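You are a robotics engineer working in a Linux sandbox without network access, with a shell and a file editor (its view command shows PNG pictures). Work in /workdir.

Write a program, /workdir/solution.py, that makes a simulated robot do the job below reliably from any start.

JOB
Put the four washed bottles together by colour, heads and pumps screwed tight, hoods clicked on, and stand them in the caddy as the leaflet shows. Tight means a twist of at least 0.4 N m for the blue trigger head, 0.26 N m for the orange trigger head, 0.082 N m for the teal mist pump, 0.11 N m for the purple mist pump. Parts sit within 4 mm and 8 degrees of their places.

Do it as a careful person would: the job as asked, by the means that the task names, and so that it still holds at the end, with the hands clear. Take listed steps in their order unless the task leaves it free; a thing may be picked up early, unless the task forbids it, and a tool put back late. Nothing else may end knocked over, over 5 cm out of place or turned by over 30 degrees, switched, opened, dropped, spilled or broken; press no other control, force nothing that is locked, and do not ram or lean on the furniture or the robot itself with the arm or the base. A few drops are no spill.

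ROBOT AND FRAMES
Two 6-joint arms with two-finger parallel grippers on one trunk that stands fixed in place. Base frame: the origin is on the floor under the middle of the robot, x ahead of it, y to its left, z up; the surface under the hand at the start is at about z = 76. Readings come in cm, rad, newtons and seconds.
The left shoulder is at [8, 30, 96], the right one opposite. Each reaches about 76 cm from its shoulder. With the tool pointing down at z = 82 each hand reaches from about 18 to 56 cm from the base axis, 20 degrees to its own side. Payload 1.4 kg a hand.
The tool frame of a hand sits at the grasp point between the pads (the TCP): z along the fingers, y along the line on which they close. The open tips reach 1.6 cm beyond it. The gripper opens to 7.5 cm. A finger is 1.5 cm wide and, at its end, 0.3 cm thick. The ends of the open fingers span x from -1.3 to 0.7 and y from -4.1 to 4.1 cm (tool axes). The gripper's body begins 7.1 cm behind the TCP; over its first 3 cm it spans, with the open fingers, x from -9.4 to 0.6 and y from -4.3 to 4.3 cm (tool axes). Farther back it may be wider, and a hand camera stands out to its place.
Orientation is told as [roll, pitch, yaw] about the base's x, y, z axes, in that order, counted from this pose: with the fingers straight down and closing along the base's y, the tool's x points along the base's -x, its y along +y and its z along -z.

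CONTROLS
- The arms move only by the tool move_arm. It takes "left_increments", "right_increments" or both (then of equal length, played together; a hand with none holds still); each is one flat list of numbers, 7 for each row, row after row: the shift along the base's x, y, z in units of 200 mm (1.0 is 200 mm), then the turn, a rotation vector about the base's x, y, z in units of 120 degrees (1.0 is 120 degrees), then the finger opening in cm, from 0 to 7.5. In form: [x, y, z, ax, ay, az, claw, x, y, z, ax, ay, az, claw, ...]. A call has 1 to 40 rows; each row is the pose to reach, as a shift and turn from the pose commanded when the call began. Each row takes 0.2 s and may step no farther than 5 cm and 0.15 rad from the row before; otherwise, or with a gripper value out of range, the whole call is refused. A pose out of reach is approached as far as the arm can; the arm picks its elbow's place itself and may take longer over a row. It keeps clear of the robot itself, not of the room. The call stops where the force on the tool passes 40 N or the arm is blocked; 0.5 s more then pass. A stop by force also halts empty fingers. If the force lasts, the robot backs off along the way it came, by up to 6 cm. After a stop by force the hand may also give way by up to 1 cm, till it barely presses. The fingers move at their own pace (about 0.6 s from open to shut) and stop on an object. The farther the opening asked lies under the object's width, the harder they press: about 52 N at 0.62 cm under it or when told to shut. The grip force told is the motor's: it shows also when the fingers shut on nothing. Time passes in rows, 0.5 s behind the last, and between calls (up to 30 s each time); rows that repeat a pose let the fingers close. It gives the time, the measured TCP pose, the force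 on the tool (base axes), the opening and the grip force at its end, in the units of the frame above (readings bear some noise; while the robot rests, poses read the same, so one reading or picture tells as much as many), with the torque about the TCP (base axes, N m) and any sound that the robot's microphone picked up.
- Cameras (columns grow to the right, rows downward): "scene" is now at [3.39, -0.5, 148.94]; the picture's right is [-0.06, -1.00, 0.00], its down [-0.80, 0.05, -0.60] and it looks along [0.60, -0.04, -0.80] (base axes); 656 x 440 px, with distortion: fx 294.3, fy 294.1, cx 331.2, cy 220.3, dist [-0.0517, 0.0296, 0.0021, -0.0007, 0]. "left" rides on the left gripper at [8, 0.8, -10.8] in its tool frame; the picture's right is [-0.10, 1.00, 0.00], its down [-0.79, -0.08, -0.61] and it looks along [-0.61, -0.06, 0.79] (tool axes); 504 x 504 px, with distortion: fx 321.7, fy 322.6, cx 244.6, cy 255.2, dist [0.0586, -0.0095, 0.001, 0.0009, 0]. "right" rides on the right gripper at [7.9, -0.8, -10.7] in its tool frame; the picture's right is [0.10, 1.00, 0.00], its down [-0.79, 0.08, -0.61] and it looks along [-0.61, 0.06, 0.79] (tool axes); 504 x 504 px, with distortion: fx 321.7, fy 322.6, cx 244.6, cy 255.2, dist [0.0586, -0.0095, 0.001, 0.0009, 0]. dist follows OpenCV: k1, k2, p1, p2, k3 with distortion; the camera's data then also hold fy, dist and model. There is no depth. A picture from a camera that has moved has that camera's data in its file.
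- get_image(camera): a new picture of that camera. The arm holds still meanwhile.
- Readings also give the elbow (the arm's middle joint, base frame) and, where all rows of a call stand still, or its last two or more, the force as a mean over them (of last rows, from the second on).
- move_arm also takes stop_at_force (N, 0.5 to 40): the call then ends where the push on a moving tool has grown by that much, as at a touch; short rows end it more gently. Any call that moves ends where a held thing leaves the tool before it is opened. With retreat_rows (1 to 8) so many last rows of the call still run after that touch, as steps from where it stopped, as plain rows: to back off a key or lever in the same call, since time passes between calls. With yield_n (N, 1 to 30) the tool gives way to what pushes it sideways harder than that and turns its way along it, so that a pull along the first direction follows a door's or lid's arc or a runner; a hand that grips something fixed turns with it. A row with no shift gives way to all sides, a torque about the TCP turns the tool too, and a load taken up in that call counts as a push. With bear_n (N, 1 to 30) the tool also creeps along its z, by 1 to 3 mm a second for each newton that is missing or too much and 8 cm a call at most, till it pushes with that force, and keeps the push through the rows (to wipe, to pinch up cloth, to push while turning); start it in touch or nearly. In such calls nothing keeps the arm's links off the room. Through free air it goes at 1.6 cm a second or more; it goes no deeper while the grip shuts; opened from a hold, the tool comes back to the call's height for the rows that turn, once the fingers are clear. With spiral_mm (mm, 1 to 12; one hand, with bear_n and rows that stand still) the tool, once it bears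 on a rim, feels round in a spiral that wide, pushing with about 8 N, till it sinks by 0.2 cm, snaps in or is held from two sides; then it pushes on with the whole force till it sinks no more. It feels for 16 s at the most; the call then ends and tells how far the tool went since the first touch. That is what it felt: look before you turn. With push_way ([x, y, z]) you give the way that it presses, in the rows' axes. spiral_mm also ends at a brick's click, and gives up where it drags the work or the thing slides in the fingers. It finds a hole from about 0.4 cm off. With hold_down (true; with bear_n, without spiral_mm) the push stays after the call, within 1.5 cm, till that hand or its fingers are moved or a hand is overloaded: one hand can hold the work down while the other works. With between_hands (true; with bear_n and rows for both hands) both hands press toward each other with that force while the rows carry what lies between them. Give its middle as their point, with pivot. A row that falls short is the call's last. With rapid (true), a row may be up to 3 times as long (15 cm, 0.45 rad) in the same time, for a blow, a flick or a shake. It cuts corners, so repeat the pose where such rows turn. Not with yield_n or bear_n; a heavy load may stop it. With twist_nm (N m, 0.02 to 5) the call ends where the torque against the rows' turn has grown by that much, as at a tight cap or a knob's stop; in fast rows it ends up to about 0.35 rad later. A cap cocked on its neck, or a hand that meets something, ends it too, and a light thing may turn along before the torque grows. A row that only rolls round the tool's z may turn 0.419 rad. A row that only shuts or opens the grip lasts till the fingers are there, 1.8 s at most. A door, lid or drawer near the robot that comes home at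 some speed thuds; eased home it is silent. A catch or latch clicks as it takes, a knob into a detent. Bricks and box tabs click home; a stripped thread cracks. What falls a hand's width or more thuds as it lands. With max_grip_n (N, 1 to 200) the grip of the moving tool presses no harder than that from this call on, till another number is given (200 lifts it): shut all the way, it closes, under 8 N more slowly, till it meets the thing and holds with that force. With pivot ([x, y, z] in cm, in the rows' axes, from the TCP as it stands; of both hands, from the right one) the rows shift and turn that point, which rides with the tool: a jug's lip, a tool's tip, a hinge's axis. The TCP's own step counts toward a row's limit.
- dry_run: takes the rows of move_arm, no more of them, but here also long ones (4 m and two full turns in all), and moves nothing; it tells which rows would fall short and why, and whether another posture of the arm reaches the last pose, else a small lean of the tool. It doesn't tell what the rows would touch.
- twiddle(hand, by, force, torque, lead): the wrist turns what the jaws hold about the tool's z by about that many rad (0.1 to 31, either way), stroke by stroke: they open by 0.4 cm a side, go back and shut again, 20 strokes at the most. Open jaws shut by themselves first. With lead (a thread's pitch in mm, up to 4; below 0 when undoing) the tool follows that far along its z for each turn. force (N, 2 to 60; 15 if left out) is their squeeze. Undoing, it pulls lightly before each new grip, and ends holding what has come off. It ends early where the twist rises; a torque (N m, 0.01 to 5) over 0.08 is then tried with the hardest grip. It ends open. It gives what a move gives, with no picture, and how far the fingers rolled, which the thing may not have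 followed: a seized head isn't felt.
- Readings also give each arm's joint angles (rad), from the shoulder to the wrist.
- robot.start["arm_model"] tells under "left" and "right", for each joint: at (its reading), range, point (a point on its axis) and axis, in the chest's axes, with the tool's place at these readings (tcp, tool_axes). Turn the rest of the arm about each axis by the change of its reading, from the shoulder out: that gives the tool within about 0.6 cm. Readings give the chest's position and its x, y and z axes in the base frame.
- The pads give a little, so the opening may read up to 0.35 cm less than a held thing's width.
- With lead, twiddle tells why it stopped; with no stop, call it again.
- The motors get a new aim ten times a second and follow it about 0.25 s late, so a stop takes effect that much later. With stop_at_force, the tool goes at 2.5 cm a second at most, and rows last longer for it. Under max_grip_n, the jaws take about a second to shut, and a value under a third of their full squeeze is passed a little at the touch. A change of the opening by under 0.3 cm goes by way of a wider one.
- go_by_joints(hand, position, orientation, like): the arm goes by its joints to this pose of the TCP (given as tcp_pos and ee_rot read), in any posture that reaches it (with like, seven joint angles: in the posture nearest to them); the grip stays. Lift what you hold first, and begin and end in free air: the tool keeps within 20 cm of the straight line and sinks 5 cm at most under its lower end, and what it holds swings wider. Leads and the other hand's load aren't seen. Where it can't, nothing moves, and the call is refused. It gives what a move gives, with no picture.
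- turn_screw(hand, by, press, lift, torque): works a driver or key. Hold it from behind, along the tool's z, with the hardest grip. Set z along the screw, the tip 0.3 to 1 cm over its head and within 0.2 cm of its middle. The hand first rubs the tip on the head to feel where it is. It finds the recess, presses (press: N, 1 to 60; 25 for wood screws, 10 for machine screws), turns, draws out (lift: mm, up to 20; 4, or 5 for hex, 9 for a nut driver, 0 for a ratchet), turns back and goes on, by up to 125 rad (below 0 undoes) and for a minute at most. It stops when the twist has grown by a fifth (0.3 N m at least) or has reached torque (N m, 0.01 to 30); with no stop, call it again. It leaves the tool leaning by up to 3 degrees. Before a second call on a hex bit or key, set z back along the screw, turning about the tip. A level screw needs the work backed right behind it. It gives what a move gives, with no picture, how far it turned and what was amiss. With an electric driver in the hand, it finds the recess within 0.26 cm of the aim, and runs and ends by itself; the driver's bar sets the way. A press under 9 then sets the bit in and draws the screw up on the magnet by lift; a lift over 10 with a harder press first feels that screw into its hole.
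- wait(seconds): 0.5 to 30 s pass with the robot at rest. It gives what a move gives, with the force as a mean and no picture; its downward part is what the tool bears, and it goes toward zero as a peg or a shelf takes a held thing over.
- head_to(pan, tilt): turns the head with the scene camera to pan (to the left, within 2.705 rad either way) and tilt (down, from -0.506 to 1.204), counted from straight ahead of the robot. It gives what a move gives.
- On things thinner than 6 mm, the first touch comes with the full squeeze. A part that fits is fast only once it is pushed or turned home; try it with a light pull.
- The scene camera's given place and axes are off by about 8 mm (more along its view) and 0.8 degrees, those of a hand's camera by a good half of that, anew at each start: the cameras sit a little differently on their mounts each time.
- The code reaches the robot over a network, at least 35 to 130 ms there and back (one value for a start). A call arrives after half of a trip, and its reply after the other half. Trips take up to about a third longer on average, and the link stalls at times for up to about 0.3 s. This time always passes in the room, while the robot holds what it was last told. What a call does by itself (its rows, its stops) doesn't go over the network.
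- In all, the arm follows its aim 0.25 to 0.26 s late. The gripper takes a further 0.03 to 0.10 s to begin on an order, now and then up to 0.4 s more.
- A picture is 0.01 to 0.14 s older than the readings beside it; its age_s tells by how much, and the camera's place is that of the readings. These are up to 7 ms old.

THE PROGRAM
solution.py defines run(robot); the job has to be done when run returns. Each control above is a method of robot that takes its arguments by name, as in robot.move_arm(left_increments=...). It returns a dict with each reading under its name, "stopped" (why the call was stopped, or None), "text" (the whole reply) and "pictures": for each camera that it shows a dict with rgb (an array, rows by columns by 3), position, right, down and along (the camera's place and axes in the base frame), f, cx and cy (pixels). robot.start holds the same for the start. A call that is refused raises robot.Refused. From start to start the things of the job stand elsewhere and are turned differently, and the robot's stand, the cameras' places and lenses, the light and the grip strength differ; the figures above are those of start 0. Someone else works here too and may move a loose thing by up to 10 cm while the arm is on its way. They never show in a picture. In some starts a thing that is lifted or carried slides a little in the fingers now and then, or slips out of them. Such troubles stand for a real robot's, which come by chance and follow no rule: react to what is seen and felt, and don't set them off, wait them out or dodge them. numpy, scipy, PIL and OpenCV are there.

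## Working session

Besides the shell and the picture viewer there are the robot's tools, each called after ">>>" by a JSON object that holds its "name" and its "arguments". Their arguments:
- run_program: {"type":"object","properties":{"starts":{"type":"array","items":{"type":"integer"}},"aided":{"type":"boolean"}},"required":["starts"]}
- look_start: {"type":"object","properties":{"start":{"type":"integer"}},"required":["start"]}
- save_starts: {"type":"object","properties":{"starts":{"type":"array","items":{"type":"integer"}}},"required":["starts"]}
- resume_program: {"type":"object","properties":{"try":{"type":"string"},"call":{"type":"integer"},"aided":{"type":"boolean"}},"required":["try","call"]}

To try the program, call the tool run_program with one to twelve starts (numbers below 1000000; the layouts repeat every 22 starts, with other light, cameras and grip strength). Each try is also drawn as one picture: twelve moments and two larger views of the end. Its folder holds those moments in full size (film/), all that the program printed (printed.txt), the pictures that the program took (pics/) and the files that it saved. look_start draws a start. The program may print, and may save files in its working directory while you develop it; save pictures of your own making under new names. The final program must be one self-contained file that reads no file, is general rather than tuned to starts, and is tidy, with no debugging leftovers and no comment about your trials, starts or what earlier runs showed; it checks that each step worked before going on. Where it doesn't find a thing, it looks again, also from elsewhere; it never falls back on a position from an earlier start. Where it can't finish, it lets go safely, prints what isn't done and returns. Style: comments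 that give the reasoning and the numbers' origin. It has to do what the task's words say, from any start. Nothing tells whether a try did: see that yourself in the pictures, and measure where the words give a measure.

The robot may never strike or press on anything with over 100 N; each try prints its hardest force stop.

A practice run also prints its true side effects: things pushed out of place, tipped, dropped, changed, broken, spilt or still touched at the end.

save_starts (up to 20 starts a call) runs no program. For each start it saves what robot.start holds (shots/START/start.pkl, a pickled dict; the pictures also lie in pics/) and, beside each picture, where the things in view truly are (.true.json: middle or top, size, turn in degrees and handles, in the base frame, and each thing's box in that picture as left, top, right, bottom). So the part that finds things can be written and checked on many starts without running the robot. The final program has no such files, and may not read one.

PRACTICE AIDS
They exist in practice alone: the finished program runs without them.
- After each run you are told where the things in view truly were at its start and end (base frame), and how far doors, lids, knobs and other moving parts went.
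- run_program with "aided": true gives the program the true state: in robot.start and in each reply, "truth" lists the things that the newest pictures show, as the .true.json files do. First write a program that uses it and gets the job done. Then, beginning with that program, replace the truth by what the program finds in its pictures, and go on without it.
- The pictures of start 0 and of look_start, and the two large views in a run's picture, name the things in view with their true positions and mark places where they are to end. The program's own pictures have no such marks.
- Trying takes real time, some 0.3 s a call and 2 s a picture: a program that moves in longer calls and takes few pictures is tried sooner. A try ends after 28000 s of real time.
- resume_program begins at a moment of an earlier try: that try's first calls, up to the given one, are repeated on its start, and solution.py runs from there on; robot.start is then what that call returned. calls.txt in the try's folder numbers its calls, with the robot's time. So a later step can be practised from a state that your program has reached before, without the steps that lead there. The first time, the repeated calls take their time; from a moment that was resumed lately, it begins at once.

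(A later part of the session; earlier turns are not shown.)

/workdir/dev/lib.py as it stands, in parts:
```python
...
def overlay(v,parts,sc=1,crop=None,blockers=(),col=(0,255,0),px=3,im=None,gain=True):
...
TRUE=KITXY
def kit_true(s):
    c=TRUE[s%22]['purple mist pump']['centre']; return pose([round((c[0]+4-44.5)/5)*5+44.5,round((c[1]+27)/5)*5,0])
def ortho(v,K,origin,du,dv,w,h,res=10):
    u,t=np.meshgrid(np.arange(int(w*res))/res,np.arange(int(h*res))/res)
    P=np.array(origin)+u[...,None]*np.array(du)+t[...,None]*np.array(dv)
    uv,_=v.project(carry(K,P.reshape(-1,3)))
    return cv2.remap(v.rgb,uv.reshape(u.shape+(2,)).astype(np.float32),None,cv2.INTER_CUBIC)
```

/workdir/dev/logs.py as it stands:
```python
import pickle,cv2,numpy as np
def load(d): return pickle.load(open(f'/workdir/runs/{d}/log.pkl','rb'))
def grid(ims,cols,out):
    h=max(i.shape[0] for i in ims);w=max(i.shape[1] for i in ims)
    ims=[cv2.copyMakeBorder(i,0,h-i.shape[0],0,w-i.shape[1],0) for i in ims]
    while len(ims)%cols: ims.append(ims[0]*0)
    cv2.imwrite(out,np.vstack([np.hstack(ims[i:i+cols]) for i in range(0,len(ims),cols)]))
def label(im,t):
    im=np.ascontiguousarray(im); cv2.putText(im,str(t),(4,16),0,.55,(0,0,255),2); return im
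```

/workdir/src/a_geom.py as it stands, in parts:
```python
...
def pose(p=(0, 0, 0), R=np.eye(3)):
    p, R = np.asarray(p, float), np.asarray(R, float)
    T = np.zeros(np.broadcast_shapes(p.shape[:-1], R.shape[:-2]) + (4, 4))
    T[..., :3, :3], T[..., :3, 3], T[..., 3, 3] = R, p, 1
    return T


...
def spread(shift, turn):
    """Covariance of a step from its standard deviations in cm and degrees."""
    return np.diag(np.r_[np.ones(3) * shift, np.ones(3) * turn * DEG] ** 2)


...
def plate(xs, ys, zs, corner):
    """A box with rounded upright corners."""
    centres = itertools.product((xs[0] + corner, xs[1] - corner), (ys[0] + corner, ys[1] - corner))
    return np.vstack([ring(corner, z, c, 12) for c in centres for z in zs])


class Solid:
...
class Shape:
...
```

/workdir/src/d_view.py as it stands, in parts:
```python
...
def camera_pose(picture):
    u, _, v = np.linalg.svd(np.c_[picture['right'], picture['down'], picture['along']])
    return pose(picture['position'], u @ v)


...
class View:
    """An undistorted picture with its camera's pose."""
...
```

```bash
cd /workdir; cat dev/ex.py dev/kin.py solution.py
```

```text
# quick exploration helpers
import numpy as np,time,pickle,cv2
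from kin import *
np.set_printoptions(precision=2,suppress=True,linewidth=160)
def pose(az,tilt,roll=0,lat=0):
    az,tilt,roll,lat=np.radians([az,tilt,roll,lat])
    return Rz(az)@Ry(-tilt)@Rx(lat)@Rz(roll)@R0
def ok(side,p,R,m=0.03):
    q=ik(side,np.array(p,float),R)
    return q is not None and (q>LO+m).all() and (q<HI-m).all()
class X:
    def __init__(s,robot):
        s.r=robot; s.last=dict(robot.start); s.log=[]; s.claw={h:round(min(7.5,robot.start[h+'_opening']),2) for h in SIDE}
        for h in SIDE:
            if robot.start[h+'_grip_force']>3: s.claw[h]=0
    def upd(s,r):
        s.last.update({k:v for k,v in r.items() if k!='pictures'})
        if r['stopped']: print('STOPPED',r['stopped'])
        ex=[l for l in r['text'].split('\n') if not l.startswith(('left_','right_','chest','head pan','t:','left joints','right joints'))]
        if ex: print('TXT',ex)
        return r
    def P(s,h): return np.array(s.last[h+'_tcp_pos']),from_rpy(s.last[h+'_ee_rot'])
    def rows(s,h,path,claw):
        p0,Rr=s.P(h)
        return [float(x) for p,R in path for x in (*((p-p0)/20),*(rvec(R@Rr.T)/np.radians(120)),claw)]
    def path(s,h,p,R,v,joint):
        p0,Rr=s.P(h); p=np.array(p,float)
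        for n in range(1,200):
            if joint:
                a,b=ik(h,p0,Rr),ik(h,p,R); pa=[fk(h,a+(b-a)*i/n) for i in range(n+1)]
            else:
                w=rvec(R@Rr.T); pa=[(p0+(p-p0)*i/n,rot(w*i/n)@Rr) for i in range(n+1)]
            if all(np.linalg.norm(x[0]-y[0])<v and np.linalg.norm(rvec(x[1]@y[1].T))<0.14 for x,y in zip(pa,pa[1:])): return pa[1:]
    def go(s,h,p,R=None,claw=None,v=4,joint=False,**kw):
        if R is None: R=s.P(h)[1]
        if not ok(h,p,R,0): print('!! unreachable',h,p,ik(h,np.array(p,float),R)); return
        if claw is not None: s.claw[h]=claw
        while True:
            pa=s.path(h,p,R,v,joint)
            r=s.upd(s.r.move_arm(**{h+'_increments':s.rows(h,pa[:40],s.claw[h])},**kw))
            if len(pa)<=40 or r['stopped']: return r
    def rel(s,h,d,**kw): return s.go(h,s.P(h)[0]+d,**kw)
    def grip(s,h,claw,**kw):
        s.claw[h]=claw
        r=s.upd(s.r.move_arm(**{h+'_increments':[0,0,0,0,0,0,claw]},**kw)); s.show(h); return r
    def show(s,h,tag=''):
        l=s.last; print(tag,h,'t',l['t'],l[h+'_tcp_pos'],l[h+'_ee_rot'],'F',l[h+'_ft_force'],'T',l[h+'_torque'],'open',l[h+'_opening'],l[h+'_grip_force'])
    def pic(s,c,tag=''):
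        r=s.r.get_image(camera=c); p=r['pictures'][c]
        s.log.append(dict(cam=c,tag=tag,pic=p,state=dict(s.last),truth=r.get('truth')))
        pickle.dump(s.log,open('log.pkl','wb')); return p
    def truth(s,*names):
        for o in s.last.get('truth',[]):
            if any(n in o['name'] for n in names): print('   T',{k:v for k,v in o.items() if k!='size'})
def find(x,name):
    for o in x.last.get('truth',[]):
        if name in o['name']: return o
X.find=find
def brief(x,h,names,tag=''):
    l=x.last
    s=f"{tag} t{l['t']} p{l[h+'_tcp_pos']} yaw{np.degrees(l[h+'_ee_rot'][2]):.0f} F{l[h+'_ft_force']} T{l[h+'_torque']} o{l[h+'_opening']}"
    for n in names:
        o=x.find(n)
        if o: s+=f" |{o['centre']} y{o['yaw']:.0f} t{o['tilt']}"
    print(s)
X.brief=brief
CAMP={'left':np.array([8,.8,-10.8]),'right':np.array([7.9,-.8,-10.7])}
def camR(h):
    s=SIDE[h]; M=np.array([[-.1*s,1,0],[-.79,-.08*s,-.61],[-.61,-.06*s,.79]]).T
    u,_,v=np.linalg.svd(M); return u@v
BODY=np.array([[0,4,1.6],[0,-4,1.6],[10,0,-10.8],[8,0,-8.8],[-9.4,5,-7],[-9.4,-5,-7],[.6,6,-7],[.6,-6,-7],[-11,0,-17],[-4,0,-24]])
def view(h,target,az,el,dist,zmin,rng,tries=60,xmax=99,pix=(0,-.38)):
    best=None
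    d=-np.array([np.cos(el)*np.cos(az),np.cos(el)*np.sin(az),np.sin(el)]); c=np.array(target)-dist*d
    for k in range(tries):
        ray=camR(h)@unit([pix[0]+rng.uniform(-.1,.1),pix[1]+rng.uniform(-.05,.05),1])
        ax=np.cross(ray,d); R=rot(d*rng.uniform(-np.pi,np.pi))@rot(unit(ax)*np.arccos(ray@d))
        p=c-R@CAMP[h]; q=ik(h,p,R)
        if q is None: continue
        m=min((q-LO).min(),(HI-q).min(),q[2]-.5,q[4]-.35,2.8-q[4]); B=p+BODY@R.T
        if m>.05 and B[:,2].min()>zmin and B[:,0].max()<xmax and B[:,0].min()>16 and (best is None or m>best[0]): best=(m,p,R,q)
    return best
def safe_go(x,h,p,R,zmin):
    a=ik(h,*x.P(h)); b=ik(h,p,R)
    low=min((lambda P:(P[0]+BODY@P[1].T)[:,2].min())(fk(h,a+(b-a)*t)) for t in np.linspace(0,1,15))
    if low<zmin-1.5:
        q=(a+b)/2; q[1]=min(q[1],0.0); q[2]=1.5; q[3]=.8
        x.go(h,*fk(h,q),joint=True)
    x.go(h,p,R,joint=True)
import numpy as np
from scipy.spatial.transform import Rotation as Rot
R0=np.diag([-1.,1,-1])
def rot(v): return Rot.from_rotvec(v).as_matrix()
def rvec(R): return Rot.from_matrix(R).as_rotvec()
def unit(v): v=np.asarray(v,float); return v/np.linalg.norm(v)
def Rx(a): return rot([a,0,0])
def Ry(a): return rot([0,a,0])
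def Rz(a): return rot([0,0,a])
def from_rpy(e): return Rot.from_euler('xyz',e).as_matrix()@R0
def to_rpy(R): return Rot.from_matrix(R@R0.T).as_euler('xyz')
SIDE={'left':1,'right':-1}
LO=np.array([-2.583,-1.536,0.035,-1.536,0.035,-2.059]);HI=np.array([3.019,2.059,3.054,1.536,3.107,2.059])
L1,L2,OFF,L3=26.4,25.22,0.2402,7.39
WR=np.array([-4.37,0,-16.66])
def ik(side,p,R):
    s=SIDE[side]
    W=p+R@WR
    d=W[:2]-[6,30*s]; az=np.arctan2(d[1],d[0])
    Rl=Rz(-az)@R; z=Rl[:,2]
    pitch=np.arctan2(z[0],z[2])%(2*np.pi)
    lat=np.arcsin(np.clip(z[1],-1,1))
    M=(Ry(pitch-np.pi)@Rx(lat)).T@Rl@R0.T
    roll=np.arctan2(M[1,0],M[0,0])
    r=np.hypot(*d)-2-L3*np.sin(pitch); h=W[2]-96-L3*np.cos(pitch)
    D=np.hypot(r,h)
    c=(D*D-L1*L1-L2*L2)/(2*L1*L2)
    if abs(c)>1: return None
    e=np.arccos(c)
    q1=np.arctan2(r,h)-np.arctan2(L2*np.sin(e),L1+L2*np.cos(e))
    q3=e+OFF
    return np.array([-s*az,q1,q3,pitch-q1-q3,np.pi/2+s*lat,s*roll])
def fk(side,q):
    s=SIDE[side]; az=-s*q[0]; pitch=q[1]+q[2]+q[3]
    A=Rz(az); dirn=lambda a:np.array([np.sin(a),0,np.cos(a)])
    W=np.array([6,30*s,96])+A@(np.array([2,0,0])+L1*dirn(q[1])+L2*dirn(q[1]+q[2]-OFF)+L3*dirn(pitch))
    R=A@Ry(pitch-np.pi)@Rx(s*(q[4]-np.pi/2))@Rz(s*q[5])@R0
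    return W-R@WR,R
if __name__=='__main__':
    import pickle
    np.set_printoptions(precision=3,suppress=True)
    for s in [0,1,6,9,18]:
        d=pickle.load(open(f'shots/{s}/start.pkl','rb'))
        for h in SIDE:
            q=np.delete(d[h+'_joint angles'],2)
            p,R=fk(h,q)
            print(s,h,p-d[h+'_tcp_pos'],to_rpy(R)-d[h+'_ee_rot'],ik(h,np.array(d[h+'_tcp_pos']),from_rpy(d[h+'_ee_rot']))-q)
import sys,io,contextlib
sys.path.insert(0,'/workdir/dev')
from ex import *
def run(robot):
    with open('out.txt','w') as f, contextlib.redirect_stdout(f): work(robot)
def work(robot):
    x=X(robot); rng=np.random.default_rng(int(robot.start['pictures']['scene']['f']))
    T={o['name']:np.array(o['centre']) for o in robot.start['truth']}
    c=np.array([T['teal mist pump'][0]+4,T['teal mist pump'][1]+20,78]).round(1)
    park=lambda h:x.go(h,*fk(h,np.array([-.9,-.2,1.7,1.0,1.57,0])),joint=True)
    for h in SIDE:
        if x.P(h)[0][2]<95: x.rel(h,[0,0,9])
        park(h)
    x.pic('scene','s0')
    for h in SIDE:
        x.pic(h,'open'); x.grip(h,0); x.pic(h,'shut'); x.grip(h,3.5); x.pic(h,'half'); x.grip(h,7.5)
    robot.head_to(pan=-.5,tilt=1.0); x.pic('scene','s1')
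    robot.head_to(pan=.35,tilt=1.0); x.pic('scene','s2')
    for h in SIDE:
        jobs=[('kit',c+[0,-6 if h=='right' else 2,0],rng.uniform(22,36),93.5) for i in range(11)]
        if h=='right':
            jobs+=[('orange head',T['orange trigger head'],rng.uniform(19,23),89.5)]*5+[('blue head',T['blue trigger head']+[0,0,2],rng.uniform(19,22),93)]*4
        else:
            jobs+=[(n,T[n],rng.uniform(19,24),90) for n in T if 'body' in n for k in range(2)]
        for tag,t,dist,zmin in jobs:
            for k in range(60):
                v=view(h,t,rng.uniform(-np.pi,np.pi),rng.uniform(.5,1.5),dist+k*.05,zmin,rng,12,xmax=c[0]+15 if h=='right' or tag=='kit' else 75)
                if v: break
            if not v: print('none',tag); continue
            safe_go(x,h,v[1],v[2],zmin); x.pic(h,tag)
        safe_go(x,h,*fk(h,np.array([-.9,-.2,1.7,1.0,1.57,0])),93)
```

View /workdir/start0/pics/000_scene.png

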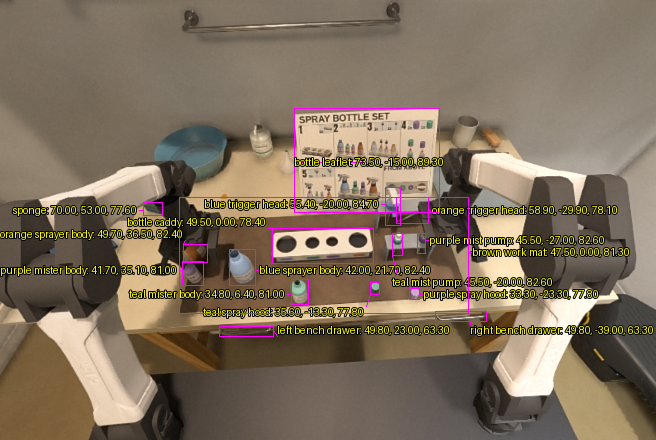

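```bash
cd /workdir/dev; cat > t2.py <<'E'
from lib import *
ims=[]
for s in [13]:
    L=load(f'009_start{s}')
    for i,l in enumerate(L):
        if l['tag'] in('kit','blue head','orange head'):
            v=View(l['pic'],camera_pose(l['pic']))
            ims.append(label(cv2.resize(overlay(v,None),None,fx=.6,fy=.6,interpolation=cv2.INTER_AREA),f"{i} {l['cam'][0]}"))
grid(ims,6,'../v/a.png')
for o in TRUE[13].values(): print(o)
E
python t2.py
```

```text
{'name': 'blue sprayer body', 'centre': [39.3, 36.8, 82.4], 'size': [5.6, 5.5, 11.7], 'yaw': -122.0, 'tilt': 0, 'foot_top_z': [76.6, 88.3]}
{'name': 'teal mister body', 'centre': [33.3, -5.5, 81.0], 'size': [3.8, 3.8, 8.8], 'yaw': 4.0, 'tilt': 0, 'foot_top_z': [76.6, 85.4]}
{'name': 'purple mister body', 'centre': [60.8, 13.1, 81.0], 'size': [3.2, 3.2, 8.8], 'yaw': 101.0, 'tilt': 0, 'foot_top_z': [76.6, 85.4]}
{'name': 'orange sprayer body', 'centre': [39.7, 16.9, 82.4], 'size': [5.1, 5.0, 11.7], 'yaw': 38.0, 'tilt': 0, 'foot_top_z': [76.6, 88.3]}
{'name': 'blue trigger head', 'centre': [55.4, -20.0, 84.7], 'size': [7.8, 3.3, 14.4], 'yaw': 0.0, 'tilt': 0, 'foot_top_z': [77.5, 91.9], 'box': [379, 441, 410, 497]}
{'name': 'orange trigger head', 'centre': [56.4, -54.0, 79.2], 'size': [7.8, 3.3, 14.4], 'yaw': -162.0, 'tilt': 107, 'foot_top_z': [75.0, 83.4], 'box': [-16, 256, 60, 340]}
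{'name': 'teal mist pump', 'centre': [45.5, -20.0, 82.6], 'size': [2.4, 2.4, 10.1], 'yaw': -90.0, 'tilt': 0, 'foot_top_z': [77.6, 87.6], 'box': [356, 235, 416, 314]}
{'name': 'purple mist pump', 'centre': [45.5, -27.0, 82.6], 'size': [2.4, 2.4, 10.1], 'yaw': -90.0, 'tilt': 0, 'foot_top_z': [77.6, 87.6], 'box': [265, 228, 306, 327]}
{'name': 'teal spray hood', 'centre': [30.4, -14.8, 77.2], 'size': [2.2, 2.2, 2.4], 'yaw': -62.0, 'tilt': 0, 'foot_top_z': [76.0, 78.3], 'box': [499, -2, 511, 35]}
{'name': 'purple spray hood', 'centre': [38.3, -29.4, 77.8], 'size': [2.2, 2.2, 2.4], 'yaw': -64.0, 'tilt': 0, 'foot_top_z': [76.6, 78.9], 'box': [241, 118, 274, 159]}
{'name': 'left bench drawer', 'centre': [49.8, 23.0, 63.3], 'handles': [[29.9, 23.0, 65.9]], 'moves': 'slides', 'axis': [-1.0, 0.0, 0.0], 'now': 0.0, 'shut_open': [0.0, 31.0]}
{'name': 'right bench drawer', 'centre': [49.8, -39.0, 63.3], 'handles': [[29.9, -39.0, 65.9]], 'moves': 'slides', 'axis': [-1.0, 0.0, 0.0], 'now': 0.0, 'shut_open': [0.0, 31.0]}
{'name': 'brown work mat', 'centre': [47.5, 0.0, 81.3], 'size': [76.0, 30.0, 10.6], 'yaw': -90.0, 'tilt': 0, 'foot_top_z': [76.0, 86.6], 'box': [124, 9, 511, 406]}
{'name': 'bottle caddy', 'centre': [49.5, 0.0, 78.4], 'size': [28.0, 8.2, 3.6], 'yaw': -90.0, 'tilt': 0, 'foot_top_z': [76.6, 80.2], 'box': [416, 236, 507, 338]}
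{'name': 'bottle leaflet', 'centre': [73.5, -15.0, 89.3], 'size': [42.0, 19.3, 26.5], 'yaw': -90.0, 'tilt': 0, 'foot_top_z': [76.0, 102.5], 'box': [172, 350, 513, 524]}
{'name': 'sponge', 'centre': [70.0, 53.0, 77.6], 'corners': [[71.3, 47.8, 76.3], [74.3, 56.2, 76.3], [68.7, 58.2, 76.3], [65.6, 49.8, 77.7]], 'top_z': 79.2}
```

View /workdir/v/a.png

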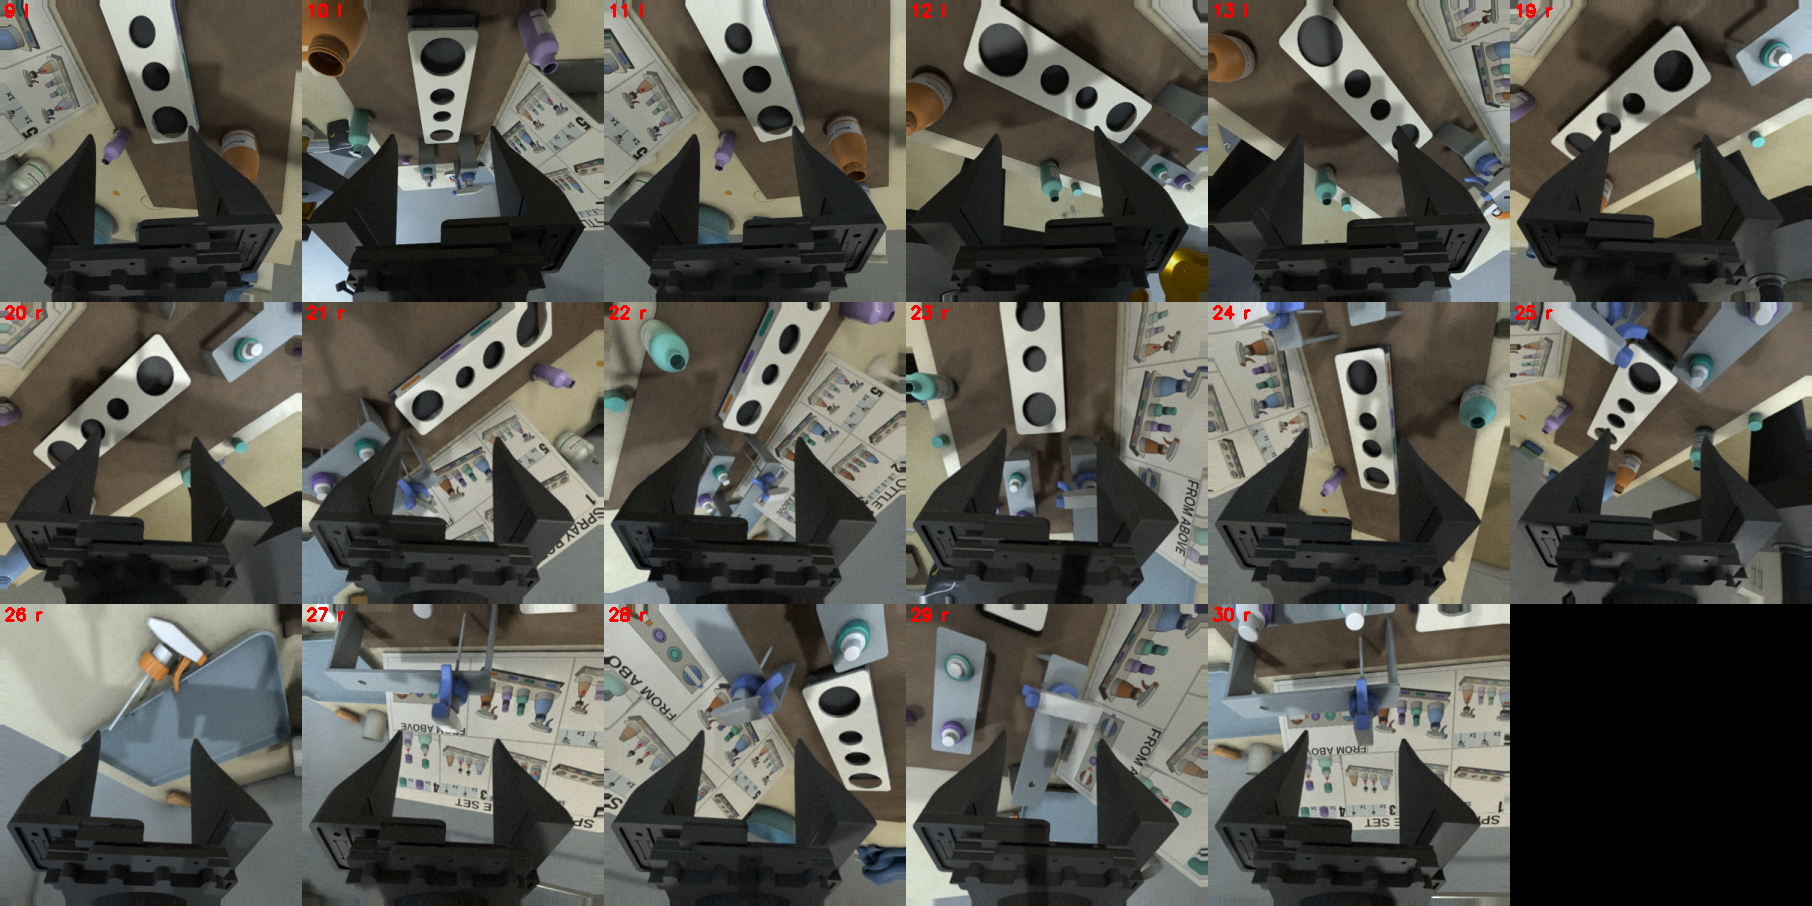

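```bash
cd /workdir/dev; cat > t3.py <<'E'
from lib import *
sh=Shape([Solid(plate((-4.1,4.1),(-14,14),(79.9,80.2),.8),'k'),Solid(box((-17,13),(-38,38),(76,76.6)),'k')])
acc={z:[] for z in (80.2,84.1,86.6)}
for s in [2,7,13,15,12,20]:
    for l in load(f'009_start{s}'):
        if l['cam']!='scene': continue
        v=View(l['pic'],camera_pose(l['pic'])); K=kit_true(s); t=time.time()
        f=Fit([v],[(sh,K)],v.pose[:3,3],spread(.8,.8))
        v.pose=inv(f.move)@v.pose
        for z in acc: acc[z].append(ortho(v,K,[12,18,z],[0,-1,0],[-1,0,0],58,22,28).clip(0,255).astype(np.uint8))
ims=[]
for z in acc:
    im=np.median(acc[z],0).astype(np.uint8)[...,::-1].copy()
    for y in range(18,-41,-2): cv2.line(im,((18-y)*28,0),((18-y)*28,750),(0,0,255),1); cv2.putText(im,str(y),((18-y)*28+2,12),0,.45,(0,255,255),1)
    for x in range(12,-11,-2): cv2.line(im,(0,(12-x)*28),(1700,(12-x)*28),(0,0,255),1); cv2.putText(im,str(x),(2,(12-x)*28-2),0,.45,(0,255,255),1)
    ims.append(im)
grid(ims,1,'../v/a.png')
E
python t3.py
```

```text
(no output)
```

View /workdir/v/a.png

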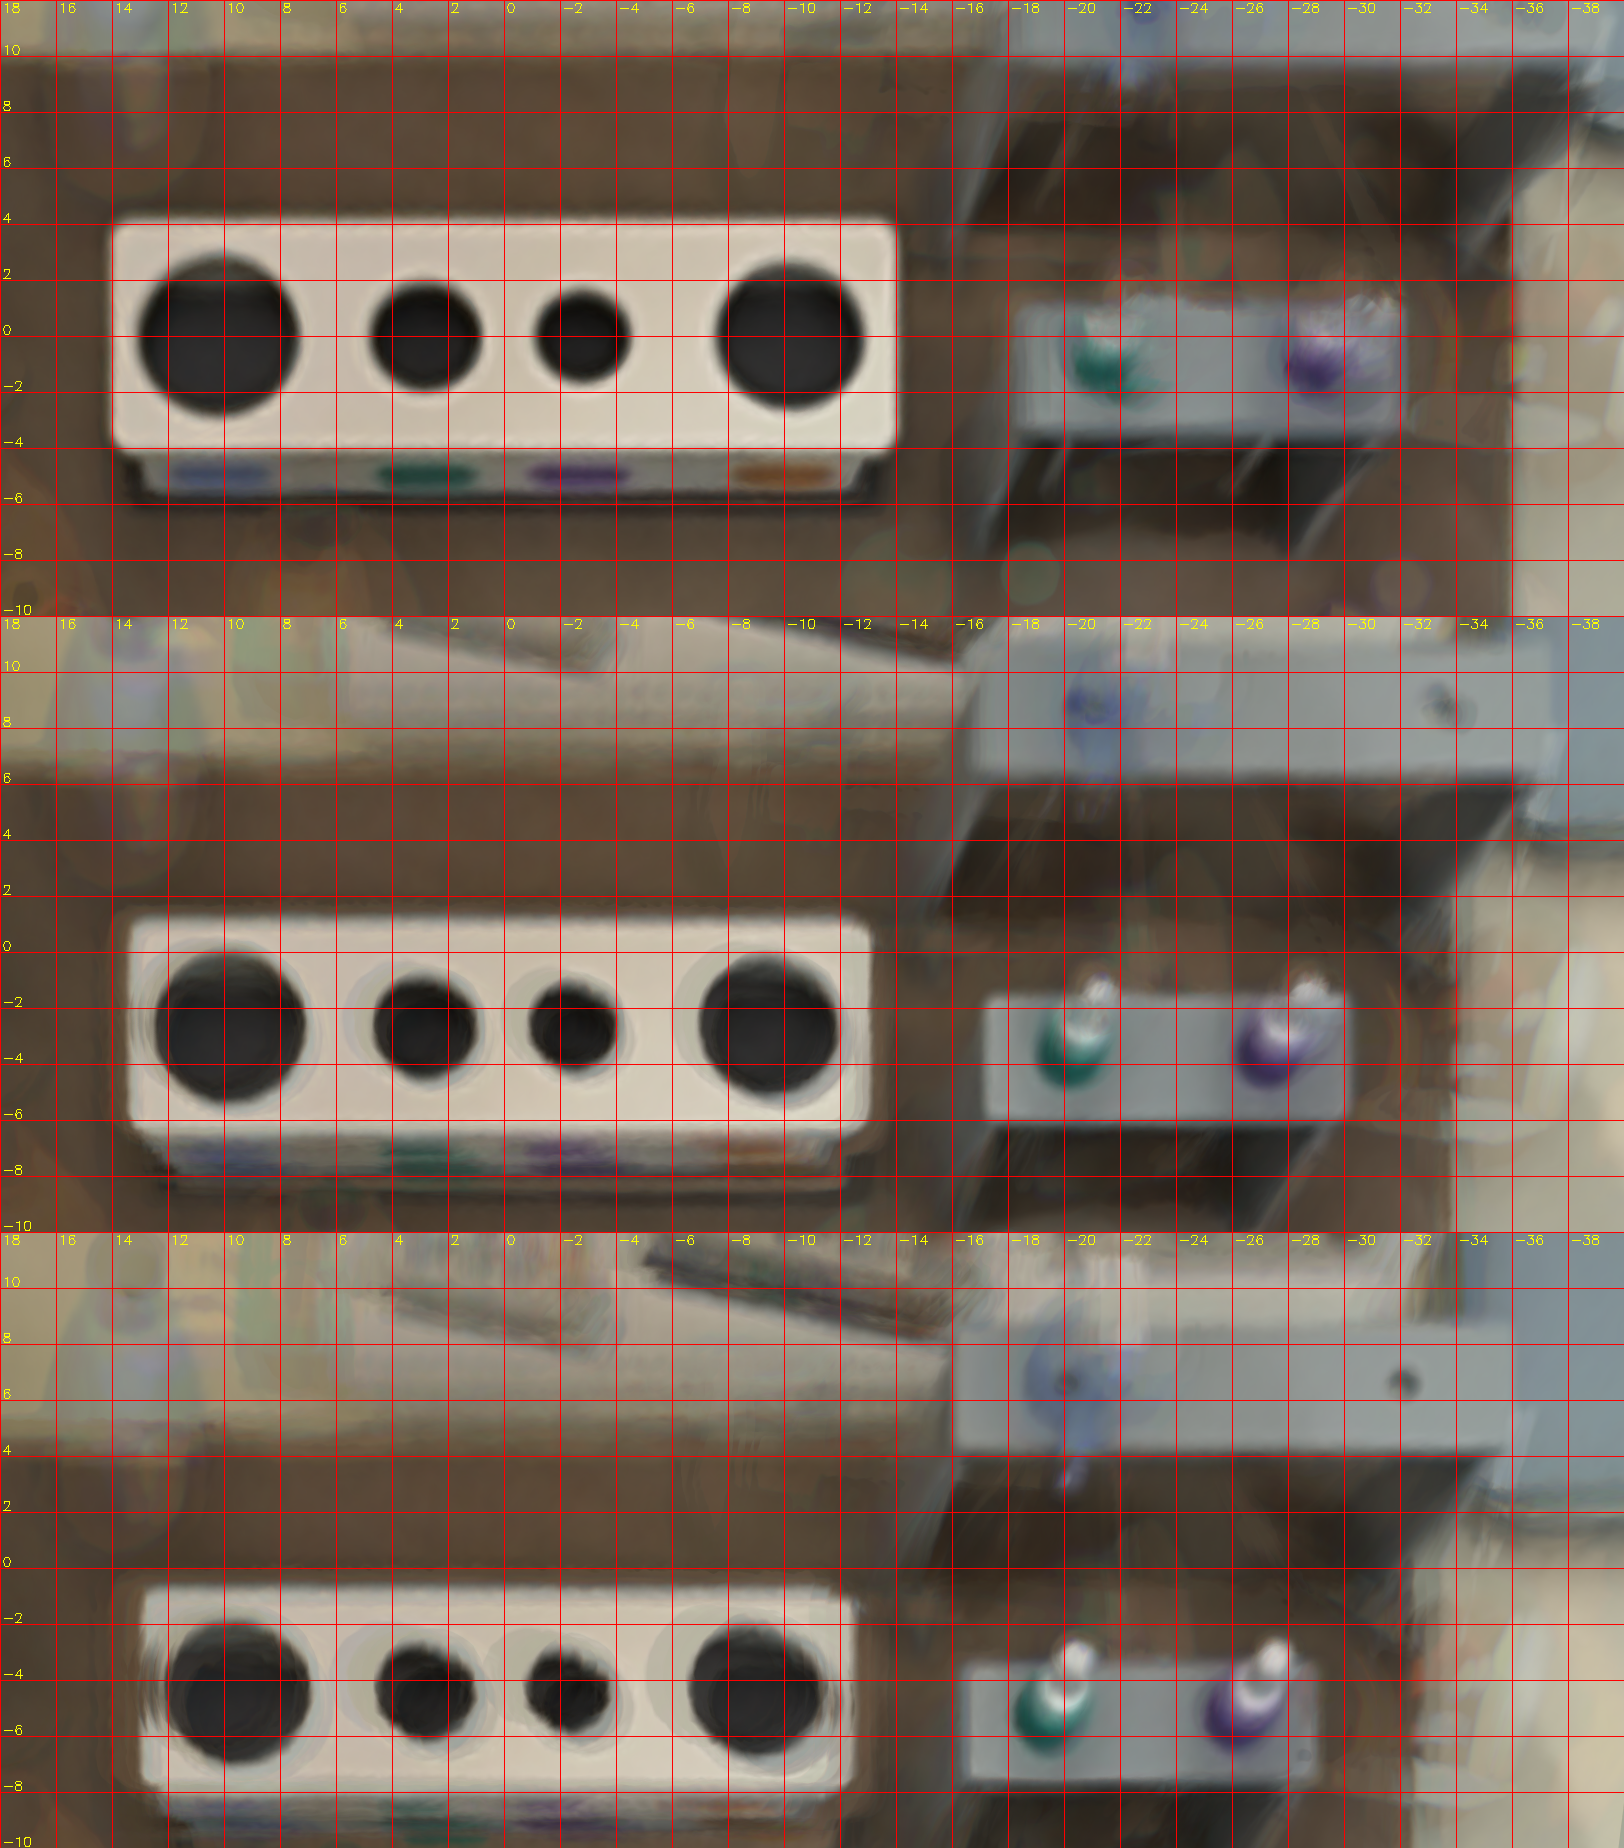

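```bash
cd /workdir/dev; cat > t2.py <<'E'
from lib import *
ims=[]
L=load('005_start0')
for i,l in enumerate(L):
    v=View(l['pic'],camera_pose(l['pic']))
    if l['cam']!='scene': ims.append(label(overlay(v,None),f"{i} {l['cam'][0]} {l['tag']}"))
grid(ims,4,'../v/a.png')
E
python t2.py; ls ../runs/*/ | head -80
```

```text
../runs/003_start2/:
pics

../runs/004_start0/:
calls.txt
film
film.png
pics
printed.txt
solution.py

../runs/005_start0/:
calls.txt
film
film.png
log.pkl
pics
printed.txt
solution.py

../runs/006_start13/:
calls.txt
film
film.png
log.pkl
pics
printed.txt
solution.py

../runs/006_start14/:
calls.txt
film
film.png
log.pkl
pics
printed.txt
solution.py

../runs/006_start3/:
calls.txt
film
film.png
log.pkl
pics
printed.txt
solution.py

../runs/007_start3/:
calls.txt
film
film.png
log.pkl
pics
printed.txt
solution.py

../runs/008_start3/:
calls.txt
film
film.png
log.pkl
pics
printed.txt
solution.py

../runs/009_start12/:
calls.txt
film
film.png
log.pkl
out.txt
pics
printed.txt
solution.py

../runs/009_start13/:
calls.txt
film
film.png
log.pkl
```

View /workdir/v/a.png

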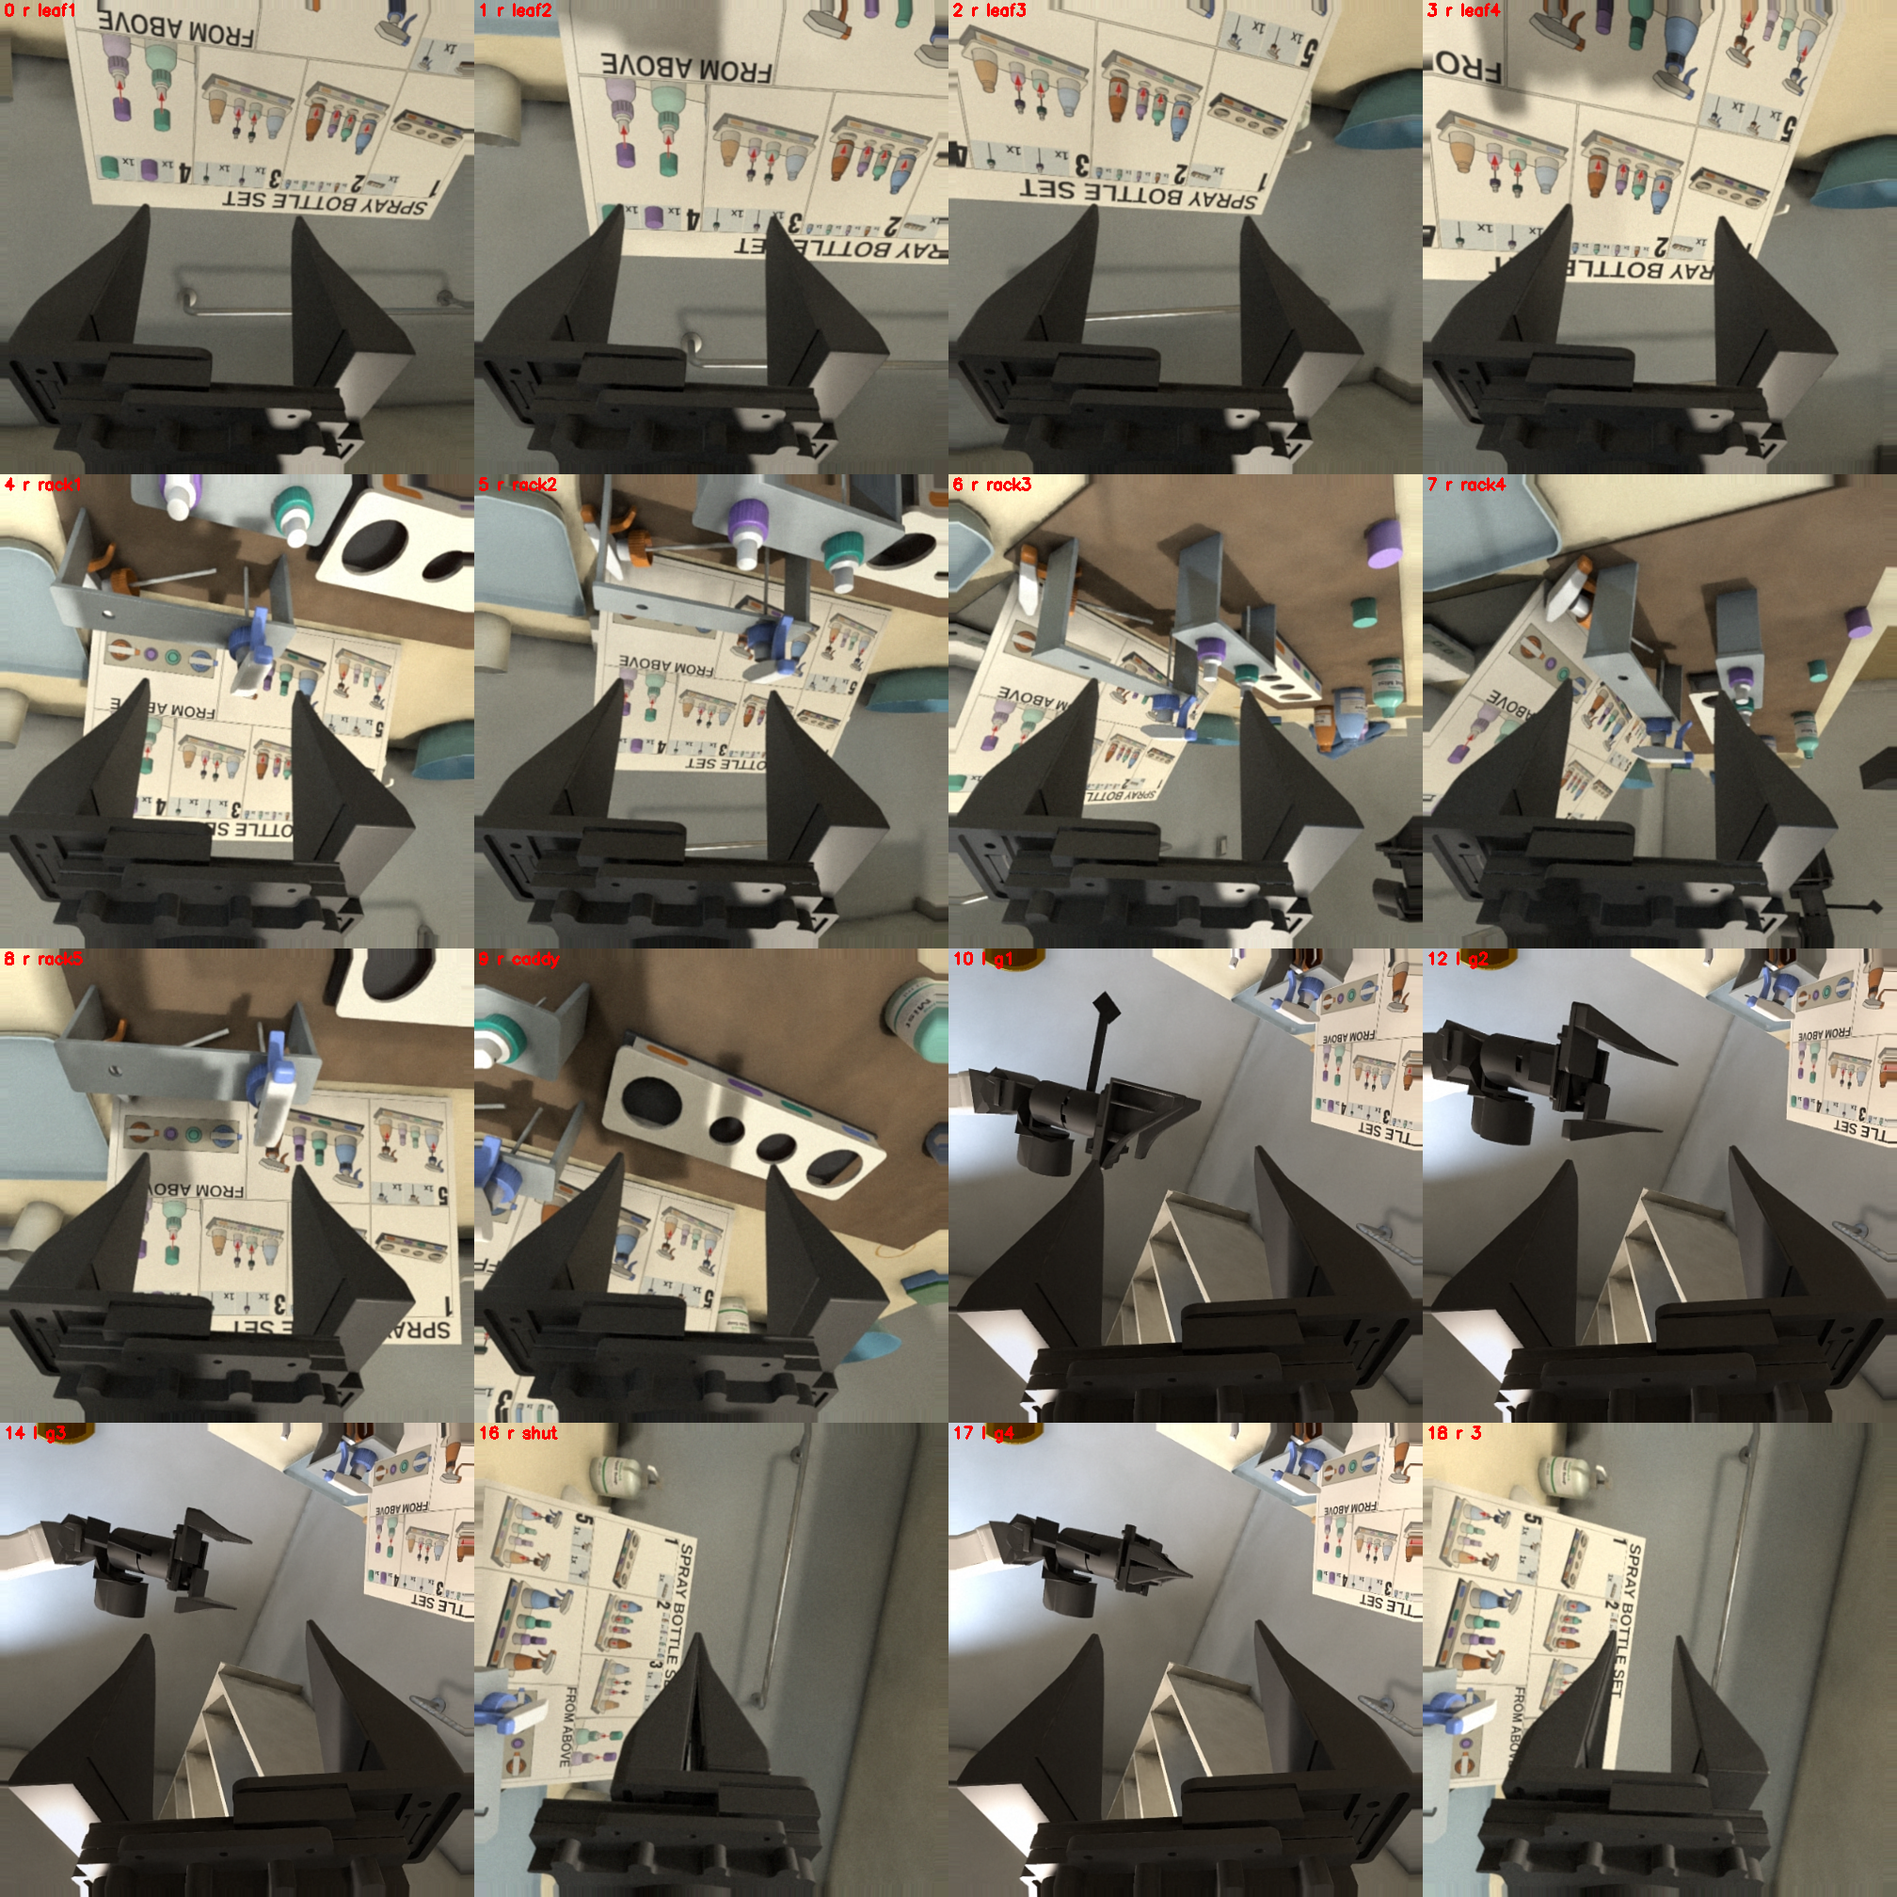

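```bash
cd /workdir/dev; cat > t2.py <<'E'
from lib import *
ims=[]
L=load('005_start0')
for i,cr in ((10,(0,40,300,220)),(12,(0,30,300,220)),(14,(0,50,300,220)),(17,(0,50,300,220))):
    l=L[i]
    v=View(l['pic'],camera_pose(l['pic'])); v.rgb=255*(v.rgb/255)**.55
    ims.append(label(overlay(v,None,3.2,cr,gain=False),f"{i} {l['cam'][0]} {l['tag']}"))
    s=l['state']; print(s['right_tcp_pos'],s['right_ee_rot'],s['right_joint angles'],s['right_opening'],l['pic']['position'])
grid(ims,2,'../v/a.png')
import pprint
d=pickle.load(open('../shots/0/start.pkl','rb')); pprint.pprint(d['arm_model']['right'],width=200)
E
python t2.py
```

```text
[42.07, -10.09, 108.23] [0.018, -1.398, 0.499] [0.496, -0.332, 0.0, 2.314, -0.239, 1.55, 0.0] 7.5 [ 32.11  26.33 108.11]
[42.01, -9.95, 107.92] [-1.389, 0.002, 2.098] [0.672, -0.297, 0.0, 2.473, -0.422, 1.712, -1.546] 7.5 [ 32.1   26.27 108.08]
[42.01, -10.03, 108.12] [1.389, -0.002, -1.049] [0.321, -0.291, 0.0, 2.459, -0.414, 1.374, 1.532] 7.5 [ 32.09  26.27 108.07]
[41.99, -9.99, 108.12] [1.39, -0.002, -1.047] [0.323, -0.291, 0.0, 2.459, -0.412, 1.374, 1.532] 0.0 [ 32.09  26.27 108.07]
{'at': [-0.00087, 0.47438, 0.0, 1.61844, 1.04807, 1.56713, -0.00279],
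 'axis': [[0.0, 0.0, 1.0], [0.0009, 1.0, 0.0], [0.0, 0.0, 0.0], [0.0009, 1.0, 0.0], [0.0009, 1.0, 0.0], [-1.0, 0.0009, -0.0006], [0.0006, 0.0037, -1.0]],
 'point': [[6.0, -30.0, -4.09], [8.0, -30.0, 0.0], [8.0, -30.0, 0.0], [20.06, -30.01, 23.48], [44.29, -30.03, 16.47], [48.24, -30.04, 9.07], [44.29, -30.02, 5.54]],
 'range': [[-2.58309, 3.01942], [-1.53589, 2.05949], [0.0, 0.0], [0.03491, 3.05433], [-1.53589, 1.53589], [0.03491, 3.10669], [-2.05949, 2.05949]],
 'slides': [False, False, False, False, False, False, False],
 'tcp': [39.9, -29.98, -7.56],
 'tool_axes': [[-1.0, -0.0018, -0.0006], [-0.0019, 1.0, 0.0037], [0.0006, 0.0037, -1.0]]}
```

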